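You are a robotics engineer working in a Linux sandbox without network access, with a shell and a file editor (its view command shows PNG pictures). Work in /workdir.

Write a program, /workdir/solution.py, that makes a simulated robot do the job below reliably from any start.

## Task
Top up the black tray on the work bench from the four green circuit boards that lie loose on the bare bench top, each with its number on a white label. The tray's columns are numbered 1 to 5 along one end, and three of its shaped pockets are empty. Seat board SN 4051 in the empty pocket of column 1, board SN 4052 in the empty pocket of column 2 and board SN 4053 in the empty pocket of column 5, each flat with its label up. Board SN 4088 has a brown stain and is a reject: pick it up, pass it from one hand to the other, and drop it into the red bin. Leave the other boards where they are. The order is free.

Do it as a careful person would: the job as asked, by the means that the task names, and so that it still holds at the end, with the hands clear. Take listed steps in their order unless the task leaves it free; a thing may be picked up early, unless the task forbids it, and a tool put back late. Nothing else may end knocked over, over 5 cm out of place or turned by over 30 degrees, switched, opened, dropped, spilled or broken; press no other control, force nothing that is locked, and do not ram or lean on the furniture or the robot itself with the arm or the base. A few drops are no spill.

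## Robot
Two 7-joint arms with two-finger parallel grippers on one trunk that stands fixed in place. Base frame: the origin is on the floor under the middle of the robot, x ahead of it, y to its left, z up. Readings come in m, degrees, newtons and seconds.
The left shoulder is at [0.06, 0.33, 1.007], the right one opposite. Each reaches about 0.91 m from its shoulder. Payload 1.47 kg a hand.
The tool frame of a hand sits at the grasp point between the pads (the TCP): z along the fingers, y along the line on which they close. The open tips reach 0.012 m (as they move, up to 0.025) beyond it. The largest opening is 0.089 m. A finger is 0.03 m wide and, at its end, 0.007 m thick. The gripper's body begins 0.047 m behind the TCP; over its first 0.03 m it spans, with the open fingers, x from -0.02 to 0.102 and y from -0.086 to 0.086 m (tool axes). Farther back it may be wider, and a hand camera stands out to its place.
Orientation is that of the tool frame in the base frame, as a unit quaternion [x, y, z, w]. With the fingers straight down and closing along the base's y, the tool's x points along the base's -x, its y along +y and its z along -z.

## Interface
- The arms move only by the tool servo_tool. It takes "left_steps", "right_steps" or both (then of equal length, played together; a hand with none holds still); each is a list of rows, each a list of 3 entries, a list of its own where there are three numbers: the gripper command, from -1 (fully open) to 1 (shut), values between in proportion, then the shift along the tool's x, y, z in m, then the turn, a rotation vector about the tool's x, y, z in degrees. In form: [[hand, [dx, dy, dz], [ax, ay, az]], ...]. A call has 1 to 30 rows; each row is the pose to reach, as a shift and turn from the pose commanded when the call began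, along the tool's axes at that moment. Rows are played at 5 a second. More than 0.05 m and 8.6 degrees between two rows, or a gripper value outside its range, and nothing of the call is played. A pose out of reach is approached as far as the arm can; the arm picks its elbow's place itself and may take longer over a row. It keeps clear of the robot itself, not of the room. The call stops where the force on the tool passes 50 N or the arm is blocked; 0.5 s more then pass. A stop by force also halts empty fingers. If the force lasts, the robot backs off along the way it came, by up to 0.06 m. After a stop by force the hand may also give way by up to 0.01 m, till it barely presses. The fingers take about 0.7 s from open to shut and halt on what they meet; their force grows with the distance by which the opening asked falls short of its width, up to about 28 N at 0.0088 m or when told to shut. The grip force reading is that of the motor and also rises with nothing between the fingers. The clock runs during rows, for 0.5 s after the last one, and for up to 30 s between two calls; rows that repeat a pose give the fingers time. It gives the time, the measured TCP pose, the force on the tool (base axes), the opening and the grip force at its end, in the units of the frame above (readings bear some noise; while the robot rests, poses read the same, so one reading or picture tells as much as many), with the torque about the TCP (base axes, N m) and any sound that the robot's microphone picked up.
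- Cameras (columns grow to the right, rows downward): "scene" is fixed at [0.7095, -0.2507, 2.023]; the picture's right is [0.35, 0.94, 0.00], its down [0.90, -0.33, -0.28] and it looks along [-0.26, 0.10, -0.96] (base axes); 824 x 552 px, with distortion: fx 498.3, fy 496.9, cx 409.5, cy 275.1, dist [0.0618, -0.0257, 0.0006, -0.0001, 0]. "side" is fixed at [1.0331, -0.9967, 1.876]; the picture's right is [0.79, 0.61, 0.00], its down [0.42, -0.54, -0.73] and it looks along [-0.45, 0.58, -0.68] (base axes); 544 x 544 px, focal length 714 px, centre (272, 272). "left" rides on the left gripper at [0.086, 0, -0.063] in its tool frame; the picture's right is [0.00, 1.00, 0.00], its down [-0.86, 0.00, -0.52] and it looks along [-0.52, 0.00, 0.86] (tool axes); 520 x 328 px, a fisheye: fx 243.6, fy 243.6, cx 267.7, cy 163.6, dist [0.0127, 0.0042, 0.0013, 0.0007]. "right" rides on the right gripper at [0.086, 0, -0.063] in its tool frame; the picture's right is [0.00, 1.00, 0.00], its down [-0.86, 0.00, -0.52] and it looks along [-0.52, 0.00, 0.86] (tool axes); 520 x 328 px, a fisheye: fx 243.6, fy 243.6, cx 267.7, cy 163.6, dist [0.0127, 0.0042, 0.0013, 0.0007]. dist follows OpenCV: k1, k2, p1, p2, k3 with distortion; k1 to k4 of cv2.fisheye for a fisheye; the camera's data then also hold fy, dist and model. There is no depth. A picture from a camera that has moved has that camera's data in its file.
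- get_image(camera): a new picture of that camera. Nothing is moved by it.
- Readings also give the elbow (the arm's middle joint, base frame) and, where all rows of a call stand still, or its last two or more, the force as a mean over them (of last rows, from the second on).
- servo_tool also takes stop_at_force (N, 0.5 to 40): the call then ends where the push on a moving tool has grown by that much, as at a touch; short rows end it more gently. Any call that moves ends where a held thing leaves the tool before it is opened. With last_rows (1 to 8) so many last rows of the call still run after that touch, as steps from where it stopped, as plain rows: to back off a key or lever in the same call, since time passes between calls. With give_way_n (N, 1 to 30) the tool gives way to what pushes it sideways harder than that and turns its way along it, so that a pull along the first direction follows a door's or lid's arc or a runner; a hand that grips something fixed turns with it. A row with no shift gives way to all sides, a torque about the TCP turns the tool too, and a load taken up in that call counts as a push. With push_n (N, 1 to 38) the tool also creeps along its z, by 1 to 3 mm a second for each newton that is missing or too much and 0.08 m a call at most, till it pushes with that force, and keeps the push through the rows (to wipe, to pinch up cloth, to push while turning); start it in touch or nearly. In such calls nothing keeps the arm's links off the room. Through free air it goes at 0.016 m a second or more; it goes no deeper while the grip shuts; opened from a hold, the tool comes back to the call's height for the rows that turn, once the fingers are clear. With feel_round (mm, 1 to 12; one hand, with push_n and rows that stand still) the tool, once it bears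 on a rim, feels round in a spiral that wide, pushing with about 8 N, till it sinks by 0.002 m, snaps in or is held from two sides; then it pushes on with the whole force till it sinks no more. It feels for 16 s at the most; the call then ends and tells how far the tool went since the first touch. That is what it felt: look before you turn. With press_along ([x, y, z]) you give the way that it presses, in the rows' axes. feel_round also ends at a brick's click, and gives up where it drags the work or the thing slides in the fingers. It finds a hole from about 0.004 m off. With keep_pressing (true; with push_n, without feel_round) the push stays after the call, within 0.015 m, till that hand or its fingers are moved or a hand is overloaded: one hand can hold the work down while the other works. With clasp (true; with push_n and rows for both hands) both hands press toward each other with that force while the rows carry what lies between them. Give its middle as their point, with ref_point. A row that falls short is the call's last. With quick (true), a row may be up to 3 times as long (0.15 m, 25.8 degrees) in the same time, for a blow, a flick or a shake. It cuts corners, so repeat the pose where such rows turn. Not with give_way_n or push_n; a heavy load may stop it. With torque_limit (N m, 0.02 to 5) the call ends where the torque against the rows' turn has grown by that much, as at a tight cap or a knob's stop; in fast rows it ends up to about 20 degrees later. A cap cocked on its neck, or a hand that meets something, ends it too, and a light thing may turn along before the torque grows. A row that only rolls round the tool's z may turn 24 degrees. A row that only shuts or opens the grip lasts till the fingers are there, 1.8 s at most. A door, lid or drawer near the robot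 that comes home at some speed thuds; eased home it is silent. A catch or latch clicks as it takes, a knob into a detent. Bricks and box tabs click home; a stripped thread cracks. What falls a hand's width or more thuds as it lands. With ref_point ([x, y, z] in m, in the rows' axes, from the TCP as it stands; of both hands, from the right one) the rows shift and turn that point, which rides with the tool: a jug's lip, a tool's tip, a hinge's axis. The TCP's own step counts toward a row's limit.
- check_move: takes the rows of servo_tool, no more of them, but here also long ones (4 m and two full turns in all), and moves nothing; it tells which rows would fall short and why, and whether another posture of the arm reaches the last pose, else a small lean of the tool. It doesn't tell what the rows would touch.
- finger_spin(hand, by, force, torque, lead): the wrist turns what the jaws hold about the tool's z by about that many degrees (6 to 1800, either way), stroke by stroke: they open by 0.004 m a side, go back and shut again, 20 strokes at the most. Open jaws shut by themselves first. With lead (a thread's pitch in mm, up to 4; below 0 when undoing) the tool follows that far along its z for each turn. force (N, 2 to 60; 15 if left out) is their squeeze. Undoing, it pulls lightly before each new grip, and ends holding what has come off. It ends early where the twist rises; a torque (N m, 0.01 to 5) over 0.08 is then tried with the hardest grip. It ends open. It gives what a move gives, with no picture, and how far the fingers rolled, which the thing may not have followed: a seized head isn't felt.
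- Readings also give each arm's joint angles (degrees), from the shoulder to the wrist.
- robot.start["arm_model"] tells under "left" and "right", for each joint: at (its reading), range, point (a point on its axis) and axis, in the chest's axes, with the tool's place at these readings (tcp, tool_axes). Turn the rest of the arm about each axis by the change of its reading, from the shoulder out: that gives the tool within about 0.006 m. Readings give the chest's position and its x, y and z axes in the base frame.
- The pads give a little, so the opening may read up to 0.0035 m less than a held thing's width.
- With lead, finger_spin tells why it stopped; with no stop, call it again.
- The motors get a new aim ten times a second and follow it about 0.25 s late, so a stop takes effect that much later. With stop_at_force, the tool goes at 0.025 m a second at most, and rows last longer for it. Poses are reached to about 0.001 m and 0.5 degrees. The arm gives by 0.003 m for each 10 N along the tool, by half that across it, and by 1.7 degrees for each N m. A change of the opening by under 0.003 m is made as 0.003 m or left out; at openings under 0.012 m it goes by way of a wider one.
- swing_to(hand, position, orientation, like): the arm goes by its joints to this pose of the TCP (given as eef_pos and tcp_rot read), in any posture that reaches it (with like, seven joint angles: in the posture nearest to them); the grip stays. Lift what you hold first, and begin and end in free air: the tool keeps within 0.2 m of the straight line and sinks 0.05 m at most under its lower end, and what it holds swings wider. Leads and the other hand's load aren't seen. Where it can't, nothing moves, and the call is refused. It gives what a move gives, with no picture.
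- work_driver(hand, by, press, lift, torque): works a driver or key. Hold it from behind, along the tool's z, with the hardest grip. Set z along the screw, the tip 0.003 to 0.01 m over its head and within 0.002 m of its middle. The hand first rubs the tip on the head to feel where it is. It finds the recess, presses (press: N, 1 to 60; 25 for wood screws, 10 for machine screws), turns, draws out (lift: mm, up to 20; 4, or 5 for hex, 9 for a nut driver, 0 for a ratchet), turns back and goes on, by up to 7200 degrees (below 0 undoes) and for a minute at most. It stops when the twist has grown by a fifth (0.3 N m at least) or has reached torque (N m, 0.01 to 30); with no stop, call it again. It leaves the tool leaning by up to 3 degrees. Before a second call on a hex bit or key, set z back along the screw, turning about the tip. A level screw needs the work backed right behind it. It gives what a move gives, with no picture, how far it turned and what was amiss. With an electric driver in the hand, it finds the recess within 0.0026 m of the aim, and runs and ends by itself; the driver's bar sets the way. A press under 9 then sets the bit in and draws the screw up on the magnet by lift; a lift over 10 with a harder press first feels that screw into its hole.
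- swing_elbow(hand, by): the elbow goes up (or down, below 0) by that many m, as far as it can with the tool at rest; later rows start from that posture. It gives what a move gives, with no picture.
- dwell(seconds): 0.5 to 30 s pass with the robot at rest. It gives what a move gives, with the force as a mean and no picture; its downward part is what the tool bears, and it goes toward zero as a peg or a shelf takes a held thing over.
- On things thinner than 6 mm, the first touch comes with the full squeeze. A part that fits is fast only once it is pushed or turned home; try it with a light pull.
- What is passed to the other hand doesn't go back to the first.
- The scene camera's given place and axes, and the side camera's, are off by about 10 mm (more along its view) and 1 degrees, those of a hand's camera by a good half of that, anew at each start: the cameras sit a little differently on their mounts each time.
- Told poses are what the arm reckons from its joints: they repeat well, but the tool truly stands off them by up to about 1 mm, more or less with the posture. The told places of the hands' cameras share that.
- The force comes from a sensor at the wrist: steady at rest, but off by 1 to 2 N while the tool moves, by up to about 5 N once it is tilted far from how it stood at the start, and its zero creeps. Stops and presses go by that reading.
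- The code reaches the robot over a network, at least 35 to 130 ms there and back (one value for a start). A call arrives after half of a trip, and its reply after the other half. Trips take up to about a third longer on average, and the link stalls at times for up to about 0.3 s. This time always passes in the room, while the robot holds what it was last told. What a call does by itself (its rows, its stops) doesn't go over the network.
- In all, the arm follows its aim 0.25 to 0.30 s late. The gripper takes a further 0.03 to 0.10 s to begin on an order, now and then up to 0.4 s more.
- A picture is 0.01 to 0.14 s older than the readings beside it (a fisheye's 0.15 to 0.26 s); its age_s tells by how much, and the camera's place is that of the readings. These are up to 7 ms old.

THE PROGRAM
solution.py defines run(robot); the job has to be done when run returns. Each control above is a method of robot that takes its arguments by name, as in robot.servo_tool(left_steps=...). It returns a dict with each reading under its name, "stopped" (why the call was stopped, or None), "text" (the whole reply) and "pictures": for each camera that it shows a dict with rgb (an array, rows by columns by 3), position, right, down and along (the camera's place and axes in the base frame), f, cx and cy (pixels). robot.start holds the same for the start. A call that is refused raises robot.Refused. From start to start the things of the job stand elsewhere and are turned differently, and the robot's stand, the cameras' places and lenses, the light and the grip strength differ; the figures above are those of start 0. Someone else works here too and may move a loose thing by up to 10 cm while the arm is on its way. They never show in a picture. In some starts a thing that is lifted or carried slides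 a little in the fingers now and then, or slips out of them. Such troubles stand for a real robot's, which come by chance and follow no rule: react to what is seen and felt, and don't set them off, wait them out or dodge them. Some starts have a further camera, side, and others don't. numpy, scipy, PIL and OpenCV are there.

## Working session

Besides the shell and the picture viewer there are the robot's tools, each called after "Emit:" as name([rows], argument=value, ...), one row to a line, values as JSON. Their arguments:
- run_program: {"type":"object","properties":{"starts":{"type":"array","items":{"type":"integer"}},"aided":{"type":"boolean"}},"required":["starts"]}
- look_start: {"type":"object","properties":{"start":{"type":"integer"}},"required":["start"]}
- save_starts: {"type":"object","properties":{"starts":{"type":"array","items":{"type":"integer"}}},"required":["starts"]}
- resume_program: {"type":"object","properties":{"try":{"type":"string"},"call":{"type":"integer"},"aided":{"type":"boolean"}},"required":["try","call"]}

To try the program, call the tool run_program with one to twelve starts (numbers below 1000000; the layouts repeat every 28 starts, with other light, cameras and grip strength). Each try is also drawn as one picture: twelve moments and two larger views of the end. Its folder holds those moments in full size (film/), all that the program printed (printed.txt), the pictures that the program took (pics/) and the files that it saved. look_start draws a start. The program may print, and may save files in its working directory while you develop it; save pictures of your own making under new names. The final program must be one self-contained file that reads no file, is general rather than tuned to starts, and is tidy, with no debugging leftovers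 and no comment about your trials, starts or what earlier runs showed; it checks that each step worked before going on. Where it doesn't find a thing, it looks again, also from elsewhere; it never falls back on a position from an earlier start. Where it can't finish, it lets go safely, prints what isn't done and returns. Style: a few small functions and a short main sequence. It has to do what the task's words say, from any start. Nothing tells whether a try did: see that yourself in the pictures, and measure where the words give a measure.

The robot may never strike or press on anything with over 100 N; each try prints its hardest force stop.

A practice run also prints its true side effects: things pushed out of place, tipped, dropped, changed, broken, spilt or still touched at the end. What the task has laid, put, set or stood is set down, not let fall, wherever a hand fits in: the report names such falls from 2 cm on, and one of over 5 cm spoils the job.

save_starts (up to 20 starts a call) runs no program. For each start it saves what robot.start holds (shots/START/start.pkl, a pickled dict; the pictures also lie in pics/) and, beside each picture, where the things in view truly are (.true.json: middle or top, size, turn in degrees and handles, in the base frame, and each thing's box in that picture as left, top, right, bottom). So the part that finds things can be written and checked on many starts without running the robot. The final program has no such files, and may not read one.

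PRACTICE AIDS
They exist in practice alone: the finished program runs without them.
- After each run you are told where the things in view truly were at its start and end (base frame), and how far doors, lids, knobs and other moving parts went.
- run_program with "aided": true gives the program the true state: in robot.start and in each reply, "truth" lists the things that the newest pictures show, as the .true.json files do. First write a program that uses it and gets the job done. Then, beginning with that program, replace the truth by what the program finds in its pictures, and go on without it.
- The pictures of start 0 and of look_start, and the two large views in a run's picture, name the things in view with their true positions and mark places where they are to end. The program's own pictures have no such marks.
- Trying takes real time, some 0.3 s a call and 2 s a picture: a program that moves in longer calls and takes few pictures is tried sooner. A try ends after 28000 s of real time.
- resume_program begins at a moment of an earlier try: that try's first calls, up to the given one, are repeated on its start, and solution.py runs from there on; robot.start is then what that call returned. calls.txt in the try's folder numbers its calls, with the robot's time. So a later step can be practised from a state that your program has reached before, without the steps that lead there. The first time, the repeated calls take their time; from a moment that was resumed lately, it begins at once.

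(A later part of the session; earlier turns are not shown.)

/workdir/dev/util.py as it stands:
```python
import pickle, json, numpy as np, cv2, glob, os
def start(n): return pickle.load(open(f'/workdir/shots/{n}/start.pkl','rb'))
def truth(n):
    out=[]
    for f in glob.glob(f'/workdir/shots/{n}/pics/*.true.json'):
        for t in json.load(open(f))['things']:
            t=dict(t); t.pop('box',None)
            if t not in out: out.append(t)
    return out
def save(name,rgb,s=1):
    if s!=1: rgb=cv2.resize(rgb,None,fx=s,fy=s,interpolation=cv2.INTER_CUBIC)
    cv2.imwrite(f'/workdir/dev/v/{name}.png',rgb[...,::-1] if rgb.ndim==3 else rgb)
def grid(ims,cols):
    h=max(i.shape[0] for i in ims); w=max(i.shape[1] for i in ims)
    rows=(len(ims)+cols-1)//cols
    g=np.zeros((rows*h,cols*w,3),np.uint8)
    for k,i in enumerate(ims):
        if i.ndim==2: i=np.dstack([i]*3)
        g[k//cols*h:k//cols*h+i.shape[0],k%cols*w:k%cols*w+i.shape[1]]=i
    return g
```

```bash
cd /workdir; ls runs/003_start0 runs/003_start0/pics | head -70; grep -E "^left go" runs/003_start0/printed.txt | sed 's/stopped in row.*got/STOP/' | cut -c1-200; head -45 runs/003_start0/printed.txt | cut -c1-600; head -20 runs/003_start0/calls.txt | cut -c1-200
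```

```text
runs/003_start0:
calls.txt
film
film.png
log.pkl
pics
printed.txt
solution.py

runs/003_start0/pics:
000_left.json
000_left.png
000_right.json
000_right.png
000_scene.json
000_scene.png
000_side.json
000_side.png
003_left.json
003_left.png
007_left.json
007_left.png
010_left.json
010_left.png
014_left.json
014_left.png
017_left.json
017_left.png
020_left.json
020_left.png
024_left.json
024_left.png
027_left.json
027_left.png
031_left.json
031_left.png
034_left.json
034_left.png
038_left.json
038_left.png
041_left.json
041_left.png
048_left.json
048_left.png
049_side.json
049_side.png
055_left.json
055_left.png
061_left.json
061_left.png
062_side.json
062_side.png
068_left.json
068_left.png
074_left.json
074_left.png
080_left.json
080_left.png
086_left.json
086_left.png
left go [0.5731 0.225  1.0371] -> [0.5729 0.2244 1.0382] aerr 0.26 None [-0.2, 0.1, -0.2] 0.0888 [13.1, 50.2, -13.7, 30.8, 14.8, 130.4, -172.3] 3.0
left go [0.5731 0.225  1.0371] -> [0.5735 0.226  1.0363] aerr 0.54 None [-0.1, -0.2, -0.3] 0.0888 [13.4, 49.4, -14.0, 32.5, 14.5, 129.4, -172.1] 4.7
left go [0.5736 0.225  0.9169] -> [0.5728 0.2247 0.916 ] aerr 0.52 None [0.1, 0.0, -0.5] 0.0888 [17.3, 42.6, -13.5, 64.6, 12.0, 105.2, -175.6] 6.1
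left go [0.5736 0.225  0.9169] -> [0.5738 0.2242 0.9176] aerr 0.36 None [0.1, -0.1, -0.3] 0.0888 [17.3, 42.1, -13.5, 65.0, 12.0, 104.6, -175.6] 6.9
left go [0.5096 0.354  0.9169] -> [0.5094 0.3547 0.917 ] aerr 0.26 None [-0.3, 0.2, -0.5] 0.0888 [-21.0, 26.4, 23.1, 91.6, -8.8, 95.1, -175.4] 8.5
left go [0.5096 0.354  0.9169] -> [0.5094 0.3539 0.9174] aerr 0.26 None [0.0, 0.2, -0.2] 0.0888 [-20.9, 26.4, 23.0, 91.5, -8.8, 95.2, -175.5] 9.3
left go [0.477  0.354  0.9504] -> [0.477  0.3542 0.9502] aerr 0.41 None [0.3, 0.6, -0.2] 0.0888 [-114.2, 21.1, 116.2, 128.5, -21.0, 62.8, -166.6] 11.0
left go [0.477  0.354  0.9504] -> [0.4771 0.3535 0.9502] aerr 0.54 None [0.1, 0.2, -0.3] 0.0888 [-113.4, 22.0, 116.0, 128.7, -22.5, 63.0, -164.8] 11.9
left go [0.541  0.225  0.9504] -> [0.541  0.2248 0.9504] aerr 0.34 None [-0.1, -0.1, -0.3] 0.0888 [-58.0, 20.1, 77.5, 112.3, -21.5, 65.2, -151.7] 13.4
left go [0.541  0.225  0.9504] -> [0.5408 0.2248 0.9505] aerr 0.36 None [-0.1, 0.0, 0.0] 0.0888 [-58.4, 20.0, 77.8, 112.6, -21.4, 64.9, -151.8] 14.2
left go [0.5731 0.225  1.0371] -> [0.5721 0.225  1.0372] aerr 0.42 None [-0.1, 0.2, -0.1] 0.0888 [-7.1, 54.0, 52.8, 33.8, -28.0, 130.8, -154.1] 15.9
left go [0.5731 0.225  1.0371] -> [0.5735 0.2251 1.0378] aerr 0.04 None [0.2, -0.1, -0.3] 0.0888 [-3.5, 56.3, 50.9, 27.1, -29.2, 133.8, -155.6] 16.7
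left go [0.4703 0.122  0.987 ] -> [0.4698 0.1229 0.9866] aerr 0.35 None [0.0, 0.2, 0.1] 0.0888 [-26.1, 39.4, 67.5, 84.1, -15.7, 103.9, -136.6] 18.3
left go [0.4703 0.122  0.987 ] -> [0.4702 0.1209 0.9865] aerr 0.47 None [-0.1, 0.2, -0.1] 0.0888 [-26.1, 39.7, 67.6, 83.9, -15.4, 103.7, -136.8] 19.1
left go [ 0.6502 -0.04    1.037 ] -> [0.5423 0.0569 1.0076] aerr 0.36 None [0.1, 0.2, -0.3] 0.0888 [13.9, 62.4, 52.8, 21.0, -26.3, 129.2, -139.6] 20.6
left go [ 0.6502 -0.04    1.037 ] -> [0.542  0.0568 1.0074] aerr 0.12 None [-0.1, 0.0, -0.1] 0.0888 [13.8, 62.3, 52.7, 21.2, -26.3, 129.2, -139.6] 21.5
left go [ 0.6506 -0.04    0.9569] -> [0.5423 0.0559 1.0062] aerr 0.12 None [-0.1, 0.1, 0.0] 0.0888 [13.1, 60.5, 48.0, 24.5, -21.6, 127.2, -140.1] 22.5
left go [ 0.6506 -0.04    0.9569] -> [0.542  0.0554 1.0055] aerr 0.12 None [0.0, -0.2, 0.1] 0.0888 [13.7, 59.9, 43.9, 24.9, -18.3, 126.6, -140.9] 23.5
left go [ 0.618  -0.04    0.9804] -> [ 0.618  -0.0402  0.9804] aerr 0.26 None [0.5, 0.0, -0.3] 0.0888 [16.1, 51.4, 41.5, 46.4, -31.1, 90.5, -135.3] 25.1
left go [ 0.618  -0.04    0.9804] -> [ 0.6187 -0.0398  0.9808] aerr 0.11 None [0.0, 0.3, -0.3] 0.0888 [15.9, 51.3, 41.6, 46.7, -31.1, 90.2, -135.2] 25.9
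left go [ 0.6124 -0.0476  0.9804] -> [ 0.6141 -0.0444  0.9802] aerr 21.48 None [0.3, 0.0, -0.1] 0.0888 [8.8, 74.5, 105.6, 44.9, -90.0, 111.8, -175.5] 28.6
left go [ 0.6124 -0.0476  0.9804] -> [ 0.6132 -0.0445  0.9802] aerr 21.48 None [0.3, -0.1, 0.2] 0.0888 [8.6, 74.5, 105.5, 45.3, -89.8, 111.8, -175.3] 29.4
left go [ 0.566 -0.04   1.066] -> [ 0.5656 -0.0392  1.0651] aerr 0.28 None [0.0, 0.1, 0.0] 0.0888 [8.1, 66.8, 109.0, 46.4, -84.6, 119.2, -120.3] 31.5
left go [ 0.566 -0.04   1.066] -> [ 0.5663 -0.0401  1.0664] aerr 0.36 None [0.3, 0.0, -0.1] 0.0888 [8.7, 66.5, 108.7, 45.5, -84.7, 119.2, -120.7] 32.3
left go [0.47 0.48 1.1 ] -> [0.4658 0.4796 1.0995] aerr 0.62 None [0.2, 0.0, -0.2] 0.0888 [-67.2, 86.8, 143.0, 96.1, -76.5, 141.5, -142.4] 35.8
left go [0.47 0.48 0.92] -> [0.4703 0.4797 0.9196] aerr 0.38 None [-0.4, -0.7, 0.5] 0.0888 [-85.3, 101.4, 121.2, 121.0, -84.2, 122.6, -145.8] 37.4
left go [0.47 0.48 0.92] -> [0.4699 0.4806 0.92  ] aerr 0.47 None [0.2, 0.0, -0.1] 0.0888 [-86.4, 100.0, 120.2, 120.8, -82.9, 120.9, -146.7] 38.2
left go [0.47  0.48  0.885] -> [0.4696 0.4798 0.8921] aerr 0.16 STOP [0.0, -0.2, 0.5] 0.0888 [-89.9, 99.1, 114.9, 123.3, -83.7, 115.7, -147.0] 42.0
left go [0.47 0.48 0.92] -> [0.4704 0.4798 0.9198] aerr 0.26 None [0.0, 0.4, -0.2] 0.0888 [-88.4, 95.9, 117.7, 121.1, -80.5, 116.8, -146.5] 42.9
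left go [0.47 0.48 0.92] -> [0.4704 0.4798 0.9199] aerr 0.26 None [-0.2, 0.1, 0.1] 0.0667 [-88.4, 95.9, 117.7, 121.1, -80.5, 116.8, -146.5] 44.3
left go [0.47 0.48 0.92] -> [0.4694 0.4801 0.9199] aerr 0.43 None [0.4, -0.1, 0.2] 0.0667 [-88.6, 96.0, 117.8, 120.9, -80.1, 116.9, -146.6] 45.1
left go [0.47  0.48  0.885] -> [0.47   0.4808 0.8992] aerr 0.26 STOP [0.4, 0.0, 1.0] 0.0667 [-89.6, 98.1, 115.5, 122.7, -82.7, 115.8, -146.9] 48.3
left go [0.47 0.48 0.92] -> [0.4699 0.4792 0.9196] aerr 0.38 None [0.0, 0.1, -0.2] 0.0667 [-88.5, 95.8, 117.6, 121.0, -80.2, 116.6, -146.9] 49.2
left go [0.47 0.48 0.92] -> [0.4706 0.4805 0.9202] aerr 0.38 None [0.1, -0.1, 0.1] 0.0449 [-88.5, 95.8, 117.7, 120.8, -80.2, 116.6, -147.1] 50.5
left go [0.47 0.48 0.92] -> [0.4695 0.4807 0.9202] aerr 0.66 None [0.3, 0.3, -0.1] 0.0449 [-89.1, 96.0, 117.8, 121.7, -80.6, 116.3, -146.6] 51.3
left go [0.47  0.48  0.885] -> [0.4696 0.4799 0.9034] aerr 0.43 STOP [0.2, -0.2, 0.3] 0.0449 [-89.5, 97.6, 116.0, 122.8, -82.4, 116.0, -146.6] 54.1
left go [0.47 0.48 0.92] -> [0.4706 0.4799 0.9203] aerr 0.43 None [-0.2, 0.0, -0.1] 0.0449 [-88.5, 95.9, 117.7, 120.8, -80.2, 116.6, -147.0] 55.0
left go [0.47 0.48 0.92] -> [0.4697 0.4803 0.9199] aerr 0.34 None [0.3, 0.0, -0.2] 0.0329 [-88.7, 95.9, 117.7, 121.0, -80.1, 116.6, -146.6] 56.3
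left go [0.47 0.48 0.92] -> [0.4696 0.4803 0.9199] aerr 0.43 None [0.2, 0.0, 0.2] 0.0329 [-88.7, 95.7, 117.6, 121.3, -80.4, 116.6, -146.4] 57.1
left go [0.47  0.48  0.885] -> [0.47   0.479  0.9044] aerr 0.16 STOP [0.0, -0.2, 0.5] 0.0329 [-89.7, 96.8, 115.7, 122.6, -81.7, 115.2, -146.8] 59.6
left go [0.47 0.48 0.92] -> [0.4701 0.4807 0.9203] aerr 0.16 None [0.1, 0.1, -0.1] 0.0329 [-89.0, 95.1, 117.3, 121.1, -79.9, 115.9, -146.9] 60.5
left go [0.47 0.48 0.92] -> [0.4697 0.4799 0.9201] aerr 0.47 None [0.4, 0.4, -0.3] 0.0221 [-89.0, 95.2, 117.3, 120.9, -79.5, 115.9, -146.8] 61.9
left go [0.47 0.48 0.92] -> [0.4706 0.4794 0.9191] aerr 0.16 None [0.3, -0.1, 0.0] 0.0221 [-89.0, 95.1, 117.1, 121.2, -80.0, 115.7, -146.7] 62.7
left go [0.47  0.48  0.885] -> [0.4701 0.48   0.905 ] aerr 0.11 STOP [-0.1, 0.2, 0.4] 0.0221 [-90.0, 96.0, 115.3, 122.5, -81.3, 114.6, -147.0] 65.2
left go [0.47 0.48 0.92] -> [0.47   0.4799 0.9197] aerr 0.16 None [0.6, 0.1, -0.1] 0.0221 [-89.4, 94.4, 116.9, 121.2, -79.5, 115.1, -146.9] 66.1
left go [0.47 0.48 0.92] -> [0.47   0.4798 0.9197] aerr 0.16 None [0.3, 0.0, 0.1] 0.0108 [-89.4, 94.5, 116.9, 121.3, -79.5, 115.1, -146.9] 67.4
left go [0.47 0.48 0.92] -> [0.4701 0.4799 0.9197] aerr 0.62 None [0.4, -0.2, 0.0] 0.0108 [-89.0, 94.2, 116.8, 120.5, -79.0, 115.4, -146.9] 68.2
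left go [0.47  0.48  0.885] -> [0.4703 0.4805 0.9047] aerr 0.11 STOP [0.0, 0.0, 0.6] 0.0108 [-90.3, 95.4, 114.9, 122.4, -80.9, 113.9, -147.2] 70.8
left go [0.47 0.48 0.92] -> [0.4701 0.4805 0.9203] aerr 0.23 None [0.6, 0.7, 0.0] 0.0108 [-89.7, 93.8, 116.6, 121.0, -78.9, 114.5, -147.1] 71.7
left go [0.47 0.48 0.92] -> [0.4699 0.4792 0.9201] aerr 0.16 None [0.2, -0.1, 0.1] 0.0 [-89.7, 93.7, 116.5, 121.4, -79.0, 114.4, -146.9] 73.0
left go [0.47 0.48 0.92] -> [0.4702 0.4802 0.9191] aerr 0.16 None [0.3, 0.0, 0.0] 0.0 [-89.8, 93.8, 116.4, 121.3, -79.2, 114.4, -147.1] 73.8
left go [0.47  0.48  0.885] -> [0.4701 0.4799 0.904 ] aerr 0.11 STOP [0.3, -0.2, 0.2] 0.0 [-90.8, 94.8, 114.5, 122.6, -80.6, 113.1, -147.3] 76.4
left go [0.47 0.48 0.92] -> [0.4695 0.4801 0.9196] aerr 0.41 None [0.4, 0.4, -0.2] 0.0 [-89.8, 92.9, 116.1, 120.9, -78.4, 114.2, -147.1] 77.3
dict_keys(['stopped', 'text', 'time_s', 'left_eef_pos', 'left_tcp_rot', 'left_contact_force', 'left_ft_torque', 'left_opening', 'left_grasp_force', 'left_joint angles', 'left_elbow', 'right_eef_pos', 'right_tcp_rot', 'right_contact_force', 'right_ft_torque', 'right_opening', 'right_grasp_force', 'right_joint angles', 'right_elbow', 'chest position', 'chest axes', 'truth', 'pictures', 'arm_model'])
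left go [0.5731 0.225  1.0371] -> [0.5729 0.2244 1.0382] aerr 0.26 None [-0.2, 0.1, -0.2] 0.0888 [13.1, 50.2, -13.7, 30.8, 14.8, 130.4, -172.3] 3.0
left go [0.5731 0.225  1.0371] -> [0.5735 0.226  1.0363] aerr 0.54 None [-0.1, -0.2, -0.3] 0.0888 [13.4, 49.4, -14.0, 32.5, 14.5, 129.4, -172.1] 4.7
taken
dict_keys(['stopped', 'text', 'taken', 'truth', 'pictures'])
dict_keys(['stopped', 'text', 'time_s', 'left_eef_pos', 'left_tcp_rot', 'left_contact_force', 'left_ft_torque', 'left_opening', 'left_grasp_force', 'left_joint angles', 'left_elbow', 'right_eef_pos', 'right_tcp_rot', 'right_contact_force', 'right_ft_torque', 'right_opening', 'right_grasp_force', 'right_joint angles', 'right_elbow', "left joints allow a turn about the tool's z of", 'chest position', 'chest axes', 'truth', 'pictures']) time_s: 4.7
left_eef_pos: [0.5735, 0.226, 1.0363]
left_tcp_rot: [-0.004, 0.964, 0.001, -0.265]
left_contact_force: [-0.1, -0.2, -0.3]
left_ft_torque: [0.02, 0.0, -0.01]
left_opening: 0.0888
left_grasp_force: 0.0
left_joint angles: [13.4, 49.4, -14.0, 32.5, 14.5, 129.4, -172.1]
left_elbow: [0.312, 0.283, 1.1592]
right_eef_pos: [0.3495, -0.1771, 1.1571]
right_tcp_rot: [0.001, 1.0, 0.0, 0.0]
right_contact_force: [0.0, 0.1, 0.2]
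right_ft_torque: [-0.02, 0.01, 0.0]
right_opening: 0.0888
right_grasp_force: 0.0
right_joint angles: [65.5, -30.1, -25.0, 110.1, -12.3, 97.4, -138.0]
right_elbow: [0.0361, -0.436, 1.284]
left joints allow a turn about the tool's z of: [0.0, -350.0]
chest position: [-0.0001, 0.0001, 1.0071]
chest axes: [[1.0, 0.0, 0.0], [0.0, 1.0, 0.0], [0.0, 0.0, 1.0]]
left go [0.5736 0.225  0.9169] -> [0.5728 0.2247 0.916 ] aerr 0.52 None [0.1, 0.0, -0.5] 0.0888 [17.3, 42.6, -13.5, 64.6, 12.0, 105.2, -175.6] 6.1
left go [0.5736 0.225  0.9169] -> [0.5738 0.2242 0.9176] aerr 0.36 None [0.1, -0.1, -0.3] 0.0888 [17.3, 42.1, -13.5, 65.0, 12.0, 104.6, -175.6] 6.9
left go [0.5096 0.354  0.9169] -> [0.5094 0.3547 0.917 ] aerr 0.26 None [-0.3, 0.2, -0.5] 0.0888 [-21.0, 26.4, 23.1, 91.6, -8.8, 95.1, -175.4] 8.5
left go [0.5096 0.354  0.9169] -> [0.5094 0.3539 0.9174] aerr 0.26 None [0.0, 0.2, -0.2] 0.0888 [-20.9, 26.4, 23.0, 91.5, -8.8, 95.2, -175.5] 9.3
left go [0.477  0.354  0.9504] -> [0.477  0.3542 0.9502] aerr 0.41 None [0.3, 0.6, -0.2] 0.0888 [-114.2, 21.1, 116.2, 128.5, -21.0, 62.8, -166.6] 11.0
left go [0.477  0.354  0.9504] -> [0.4771 0.3535 0.9502] aerr 0.54 None [0.1, 0.2, -0.3] 0.0888 [-113.4, 22.0, 116.0, 128.7, -22.5, 63.0, -164.8] 11.9
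left go [0.541  0.225  0.9504] -> [0.541  0.2248 0.9504] aerr 0.34 None [-0.1, -0.1, -0.3] 0.0888 [-58.0, 20.1, 77.5, 112.3, -21.5, 65.2, -151.7] 13.4
left go [0.541  0.225  0.9504] -> [0.5408 0.2248 0.9505] aerr 0.36 None [-0.1, 0.0, 0.0] 0.0888 [-58.4, 20.0, 77.8, 112.6, -21.4, 64.9, -151.8] 14.2
left go [0.5731 0.225  1.0371] -> [0.5721 0.225  1.0372] aerr 0.42 None [-0.1, 0.2, -0.1] 0.0888 [-7.1, 54.0, 52.8, 33.8, -28.0, 130.8, -154.1] 15.9
left go [0.5731 0.225  1.0371] -> [0.5735 0.2251 1.0378] aerr 0.04 None [0.2, -0.1, -0.3] 0.0888 [-3.5, 56.3, 50.9, 27.1, -29.2, 133.8, -155.6] 16.7
left go [0.4703 0.122  0.987 ] -> [0.4698 0.1229 0.9866] aerr 0.35 None [0.0, 0.2, 0.1] 0.0888 [-26.1, 39.4, 67.5, 84.1, -15.7, 103.9, -136.6] 18.3
left go [0.4703 0.122  0.987 ] -> [0.4702 0.1209 0.9865] aerr 0.47 None [-0.1, 0.2, -0.1] 0.0888 [-26.1, 39.7, 67.6, 83.9, -15.4, 103.7, -136.8] 19.1
left go [ 0.6502 -0.04    1.037 ] -> [0.5423 0.0569 1.0076] aerr 0.36 None [0.1, 0.2, -0.3] 0.0888 [13.9, 62.4, 52.8, 21.0, -26.3, 129.2, -139.6] 20.6
left go [ 0.6502 -0.04    1.037 ] -> [0.542  0.0568 1.0074] aerr 0.12 None [-0.1, 0.0, -0.1] 0.0888 [13.8, 62.3, 52.7, 21.2, -26.3, 129.2, -139.6] 21.5
left go [ 0.6506 -0.04    0.9569] -> [0.5423 0.0559 1.0062] aerr 0.12 None [-0.1, 0.1, 0.0] 0.0888 [13.1, 60.5, 48.0, 24.5, -21.6, 127.2, -140.1] 22.5
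left go [ 0.6506 -0.04    0.9569] -> [0.542  0.0554 1.0055] aerr 0.12 None [0.0, -0.2, 0.1] 0.0888 [13.7, 59.9, 43.9, 24.9, -18.3, 126.6, -140.9] 23.5
left go [ 0.618  -0.04    0.9804] -> [ 0.618  -0.0402  0.9804] aerr 0.26 None [0.5, 0.0, -0.3] 0.0888 [16.1, 51.4, 41.5, 46.4, -31.1, 90.5, -135.3] 25.1
left go [ 0.618  -0.04    0.9804] -> [ 0.6187 -0.0398  0.9808] aerr 0.11 None [0.0, 0.3, -0.3] 0.0888 [15.9, 51.3, 41.6, 46.7, -31.1, 90.2, -135.2] 25.9
left go [ 0.6124 -0.0476  0.9804] -> [ 0.6141 -0.0444  0.9802] aerr 21.48 None [0.3, 0.0, -0.1] 0.0888 [8.8, 74.5, 105.6, 44.9, -90.0, 111.8, -175.5] 28.6
left go [ 0.6124 -0.0476  0.9804] -> [ 0.6132 -0.0445  0.9802] aerr 21.48 None [0.3, -0.1, 0.2] 0.0888 [8.6, 74.5, 105.5, 45.3, -89.8, 111.8, -175.3] 29.4
1 3.0 s servo_tool
2 4.7 s servo_tool
3 4.7 s get_image
4 6.1 s servo_tool
5 6.9 s servo_tool
6 6.9 s get_image
7 8.5 s servo_tool
8 9.3 s servo_tool
9 9.3 s get_image
10 11.0 s servo_tool
11 11.9 s servo_tool
12 12.0 s get_image
13 13.4 s servo_tool
14 14.2 s servo_tool
15 14.2 s get_image
16 15.9 s servo_tool
17 16.7 s servo_tool
18 16.8 s get_image
19 18.3 s servo_tool
20 19.1 s servo_tool
```

```bash
cd /workdir/dev; python3 -c "
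from util import *
L=pickle.load(open('../runs/003_start0/log.pkl','rb'))
print([(t,c) for t,c,r in L])
ims=[r['pictures'][c]['rgb'] for t,c,r in L]
save('a',grid(ims[:6],2),1.7)
save('b',grid(ims[6:12],2),1.7)
save('c',grid([i for i in ims[12:] if i.shape[0]==328][:6],2),1.5)
"
```

```text
[('b1far', 'left'), ('b1', 'left'), ('b0', 'left'), ('b0t', 'left'), ('b1t', 'left'), ('b1far', 'left'), ('b2', 'left'), ('pfar', 'left'), ('p', 'left'), ('pt', 'left'), ('pt2', 'left'), ('pt3', 'left'), ('touch-1', 'left'), ('touch-1', 'side'), ('touch-0.5', 'left'), ('touch0', 'left'), ('touch0', 'side'), ('touch0.25', 'left'), ('touch0.5', 'left'), ('touch0.75', 'left'), ('touch1', 'left')]
```

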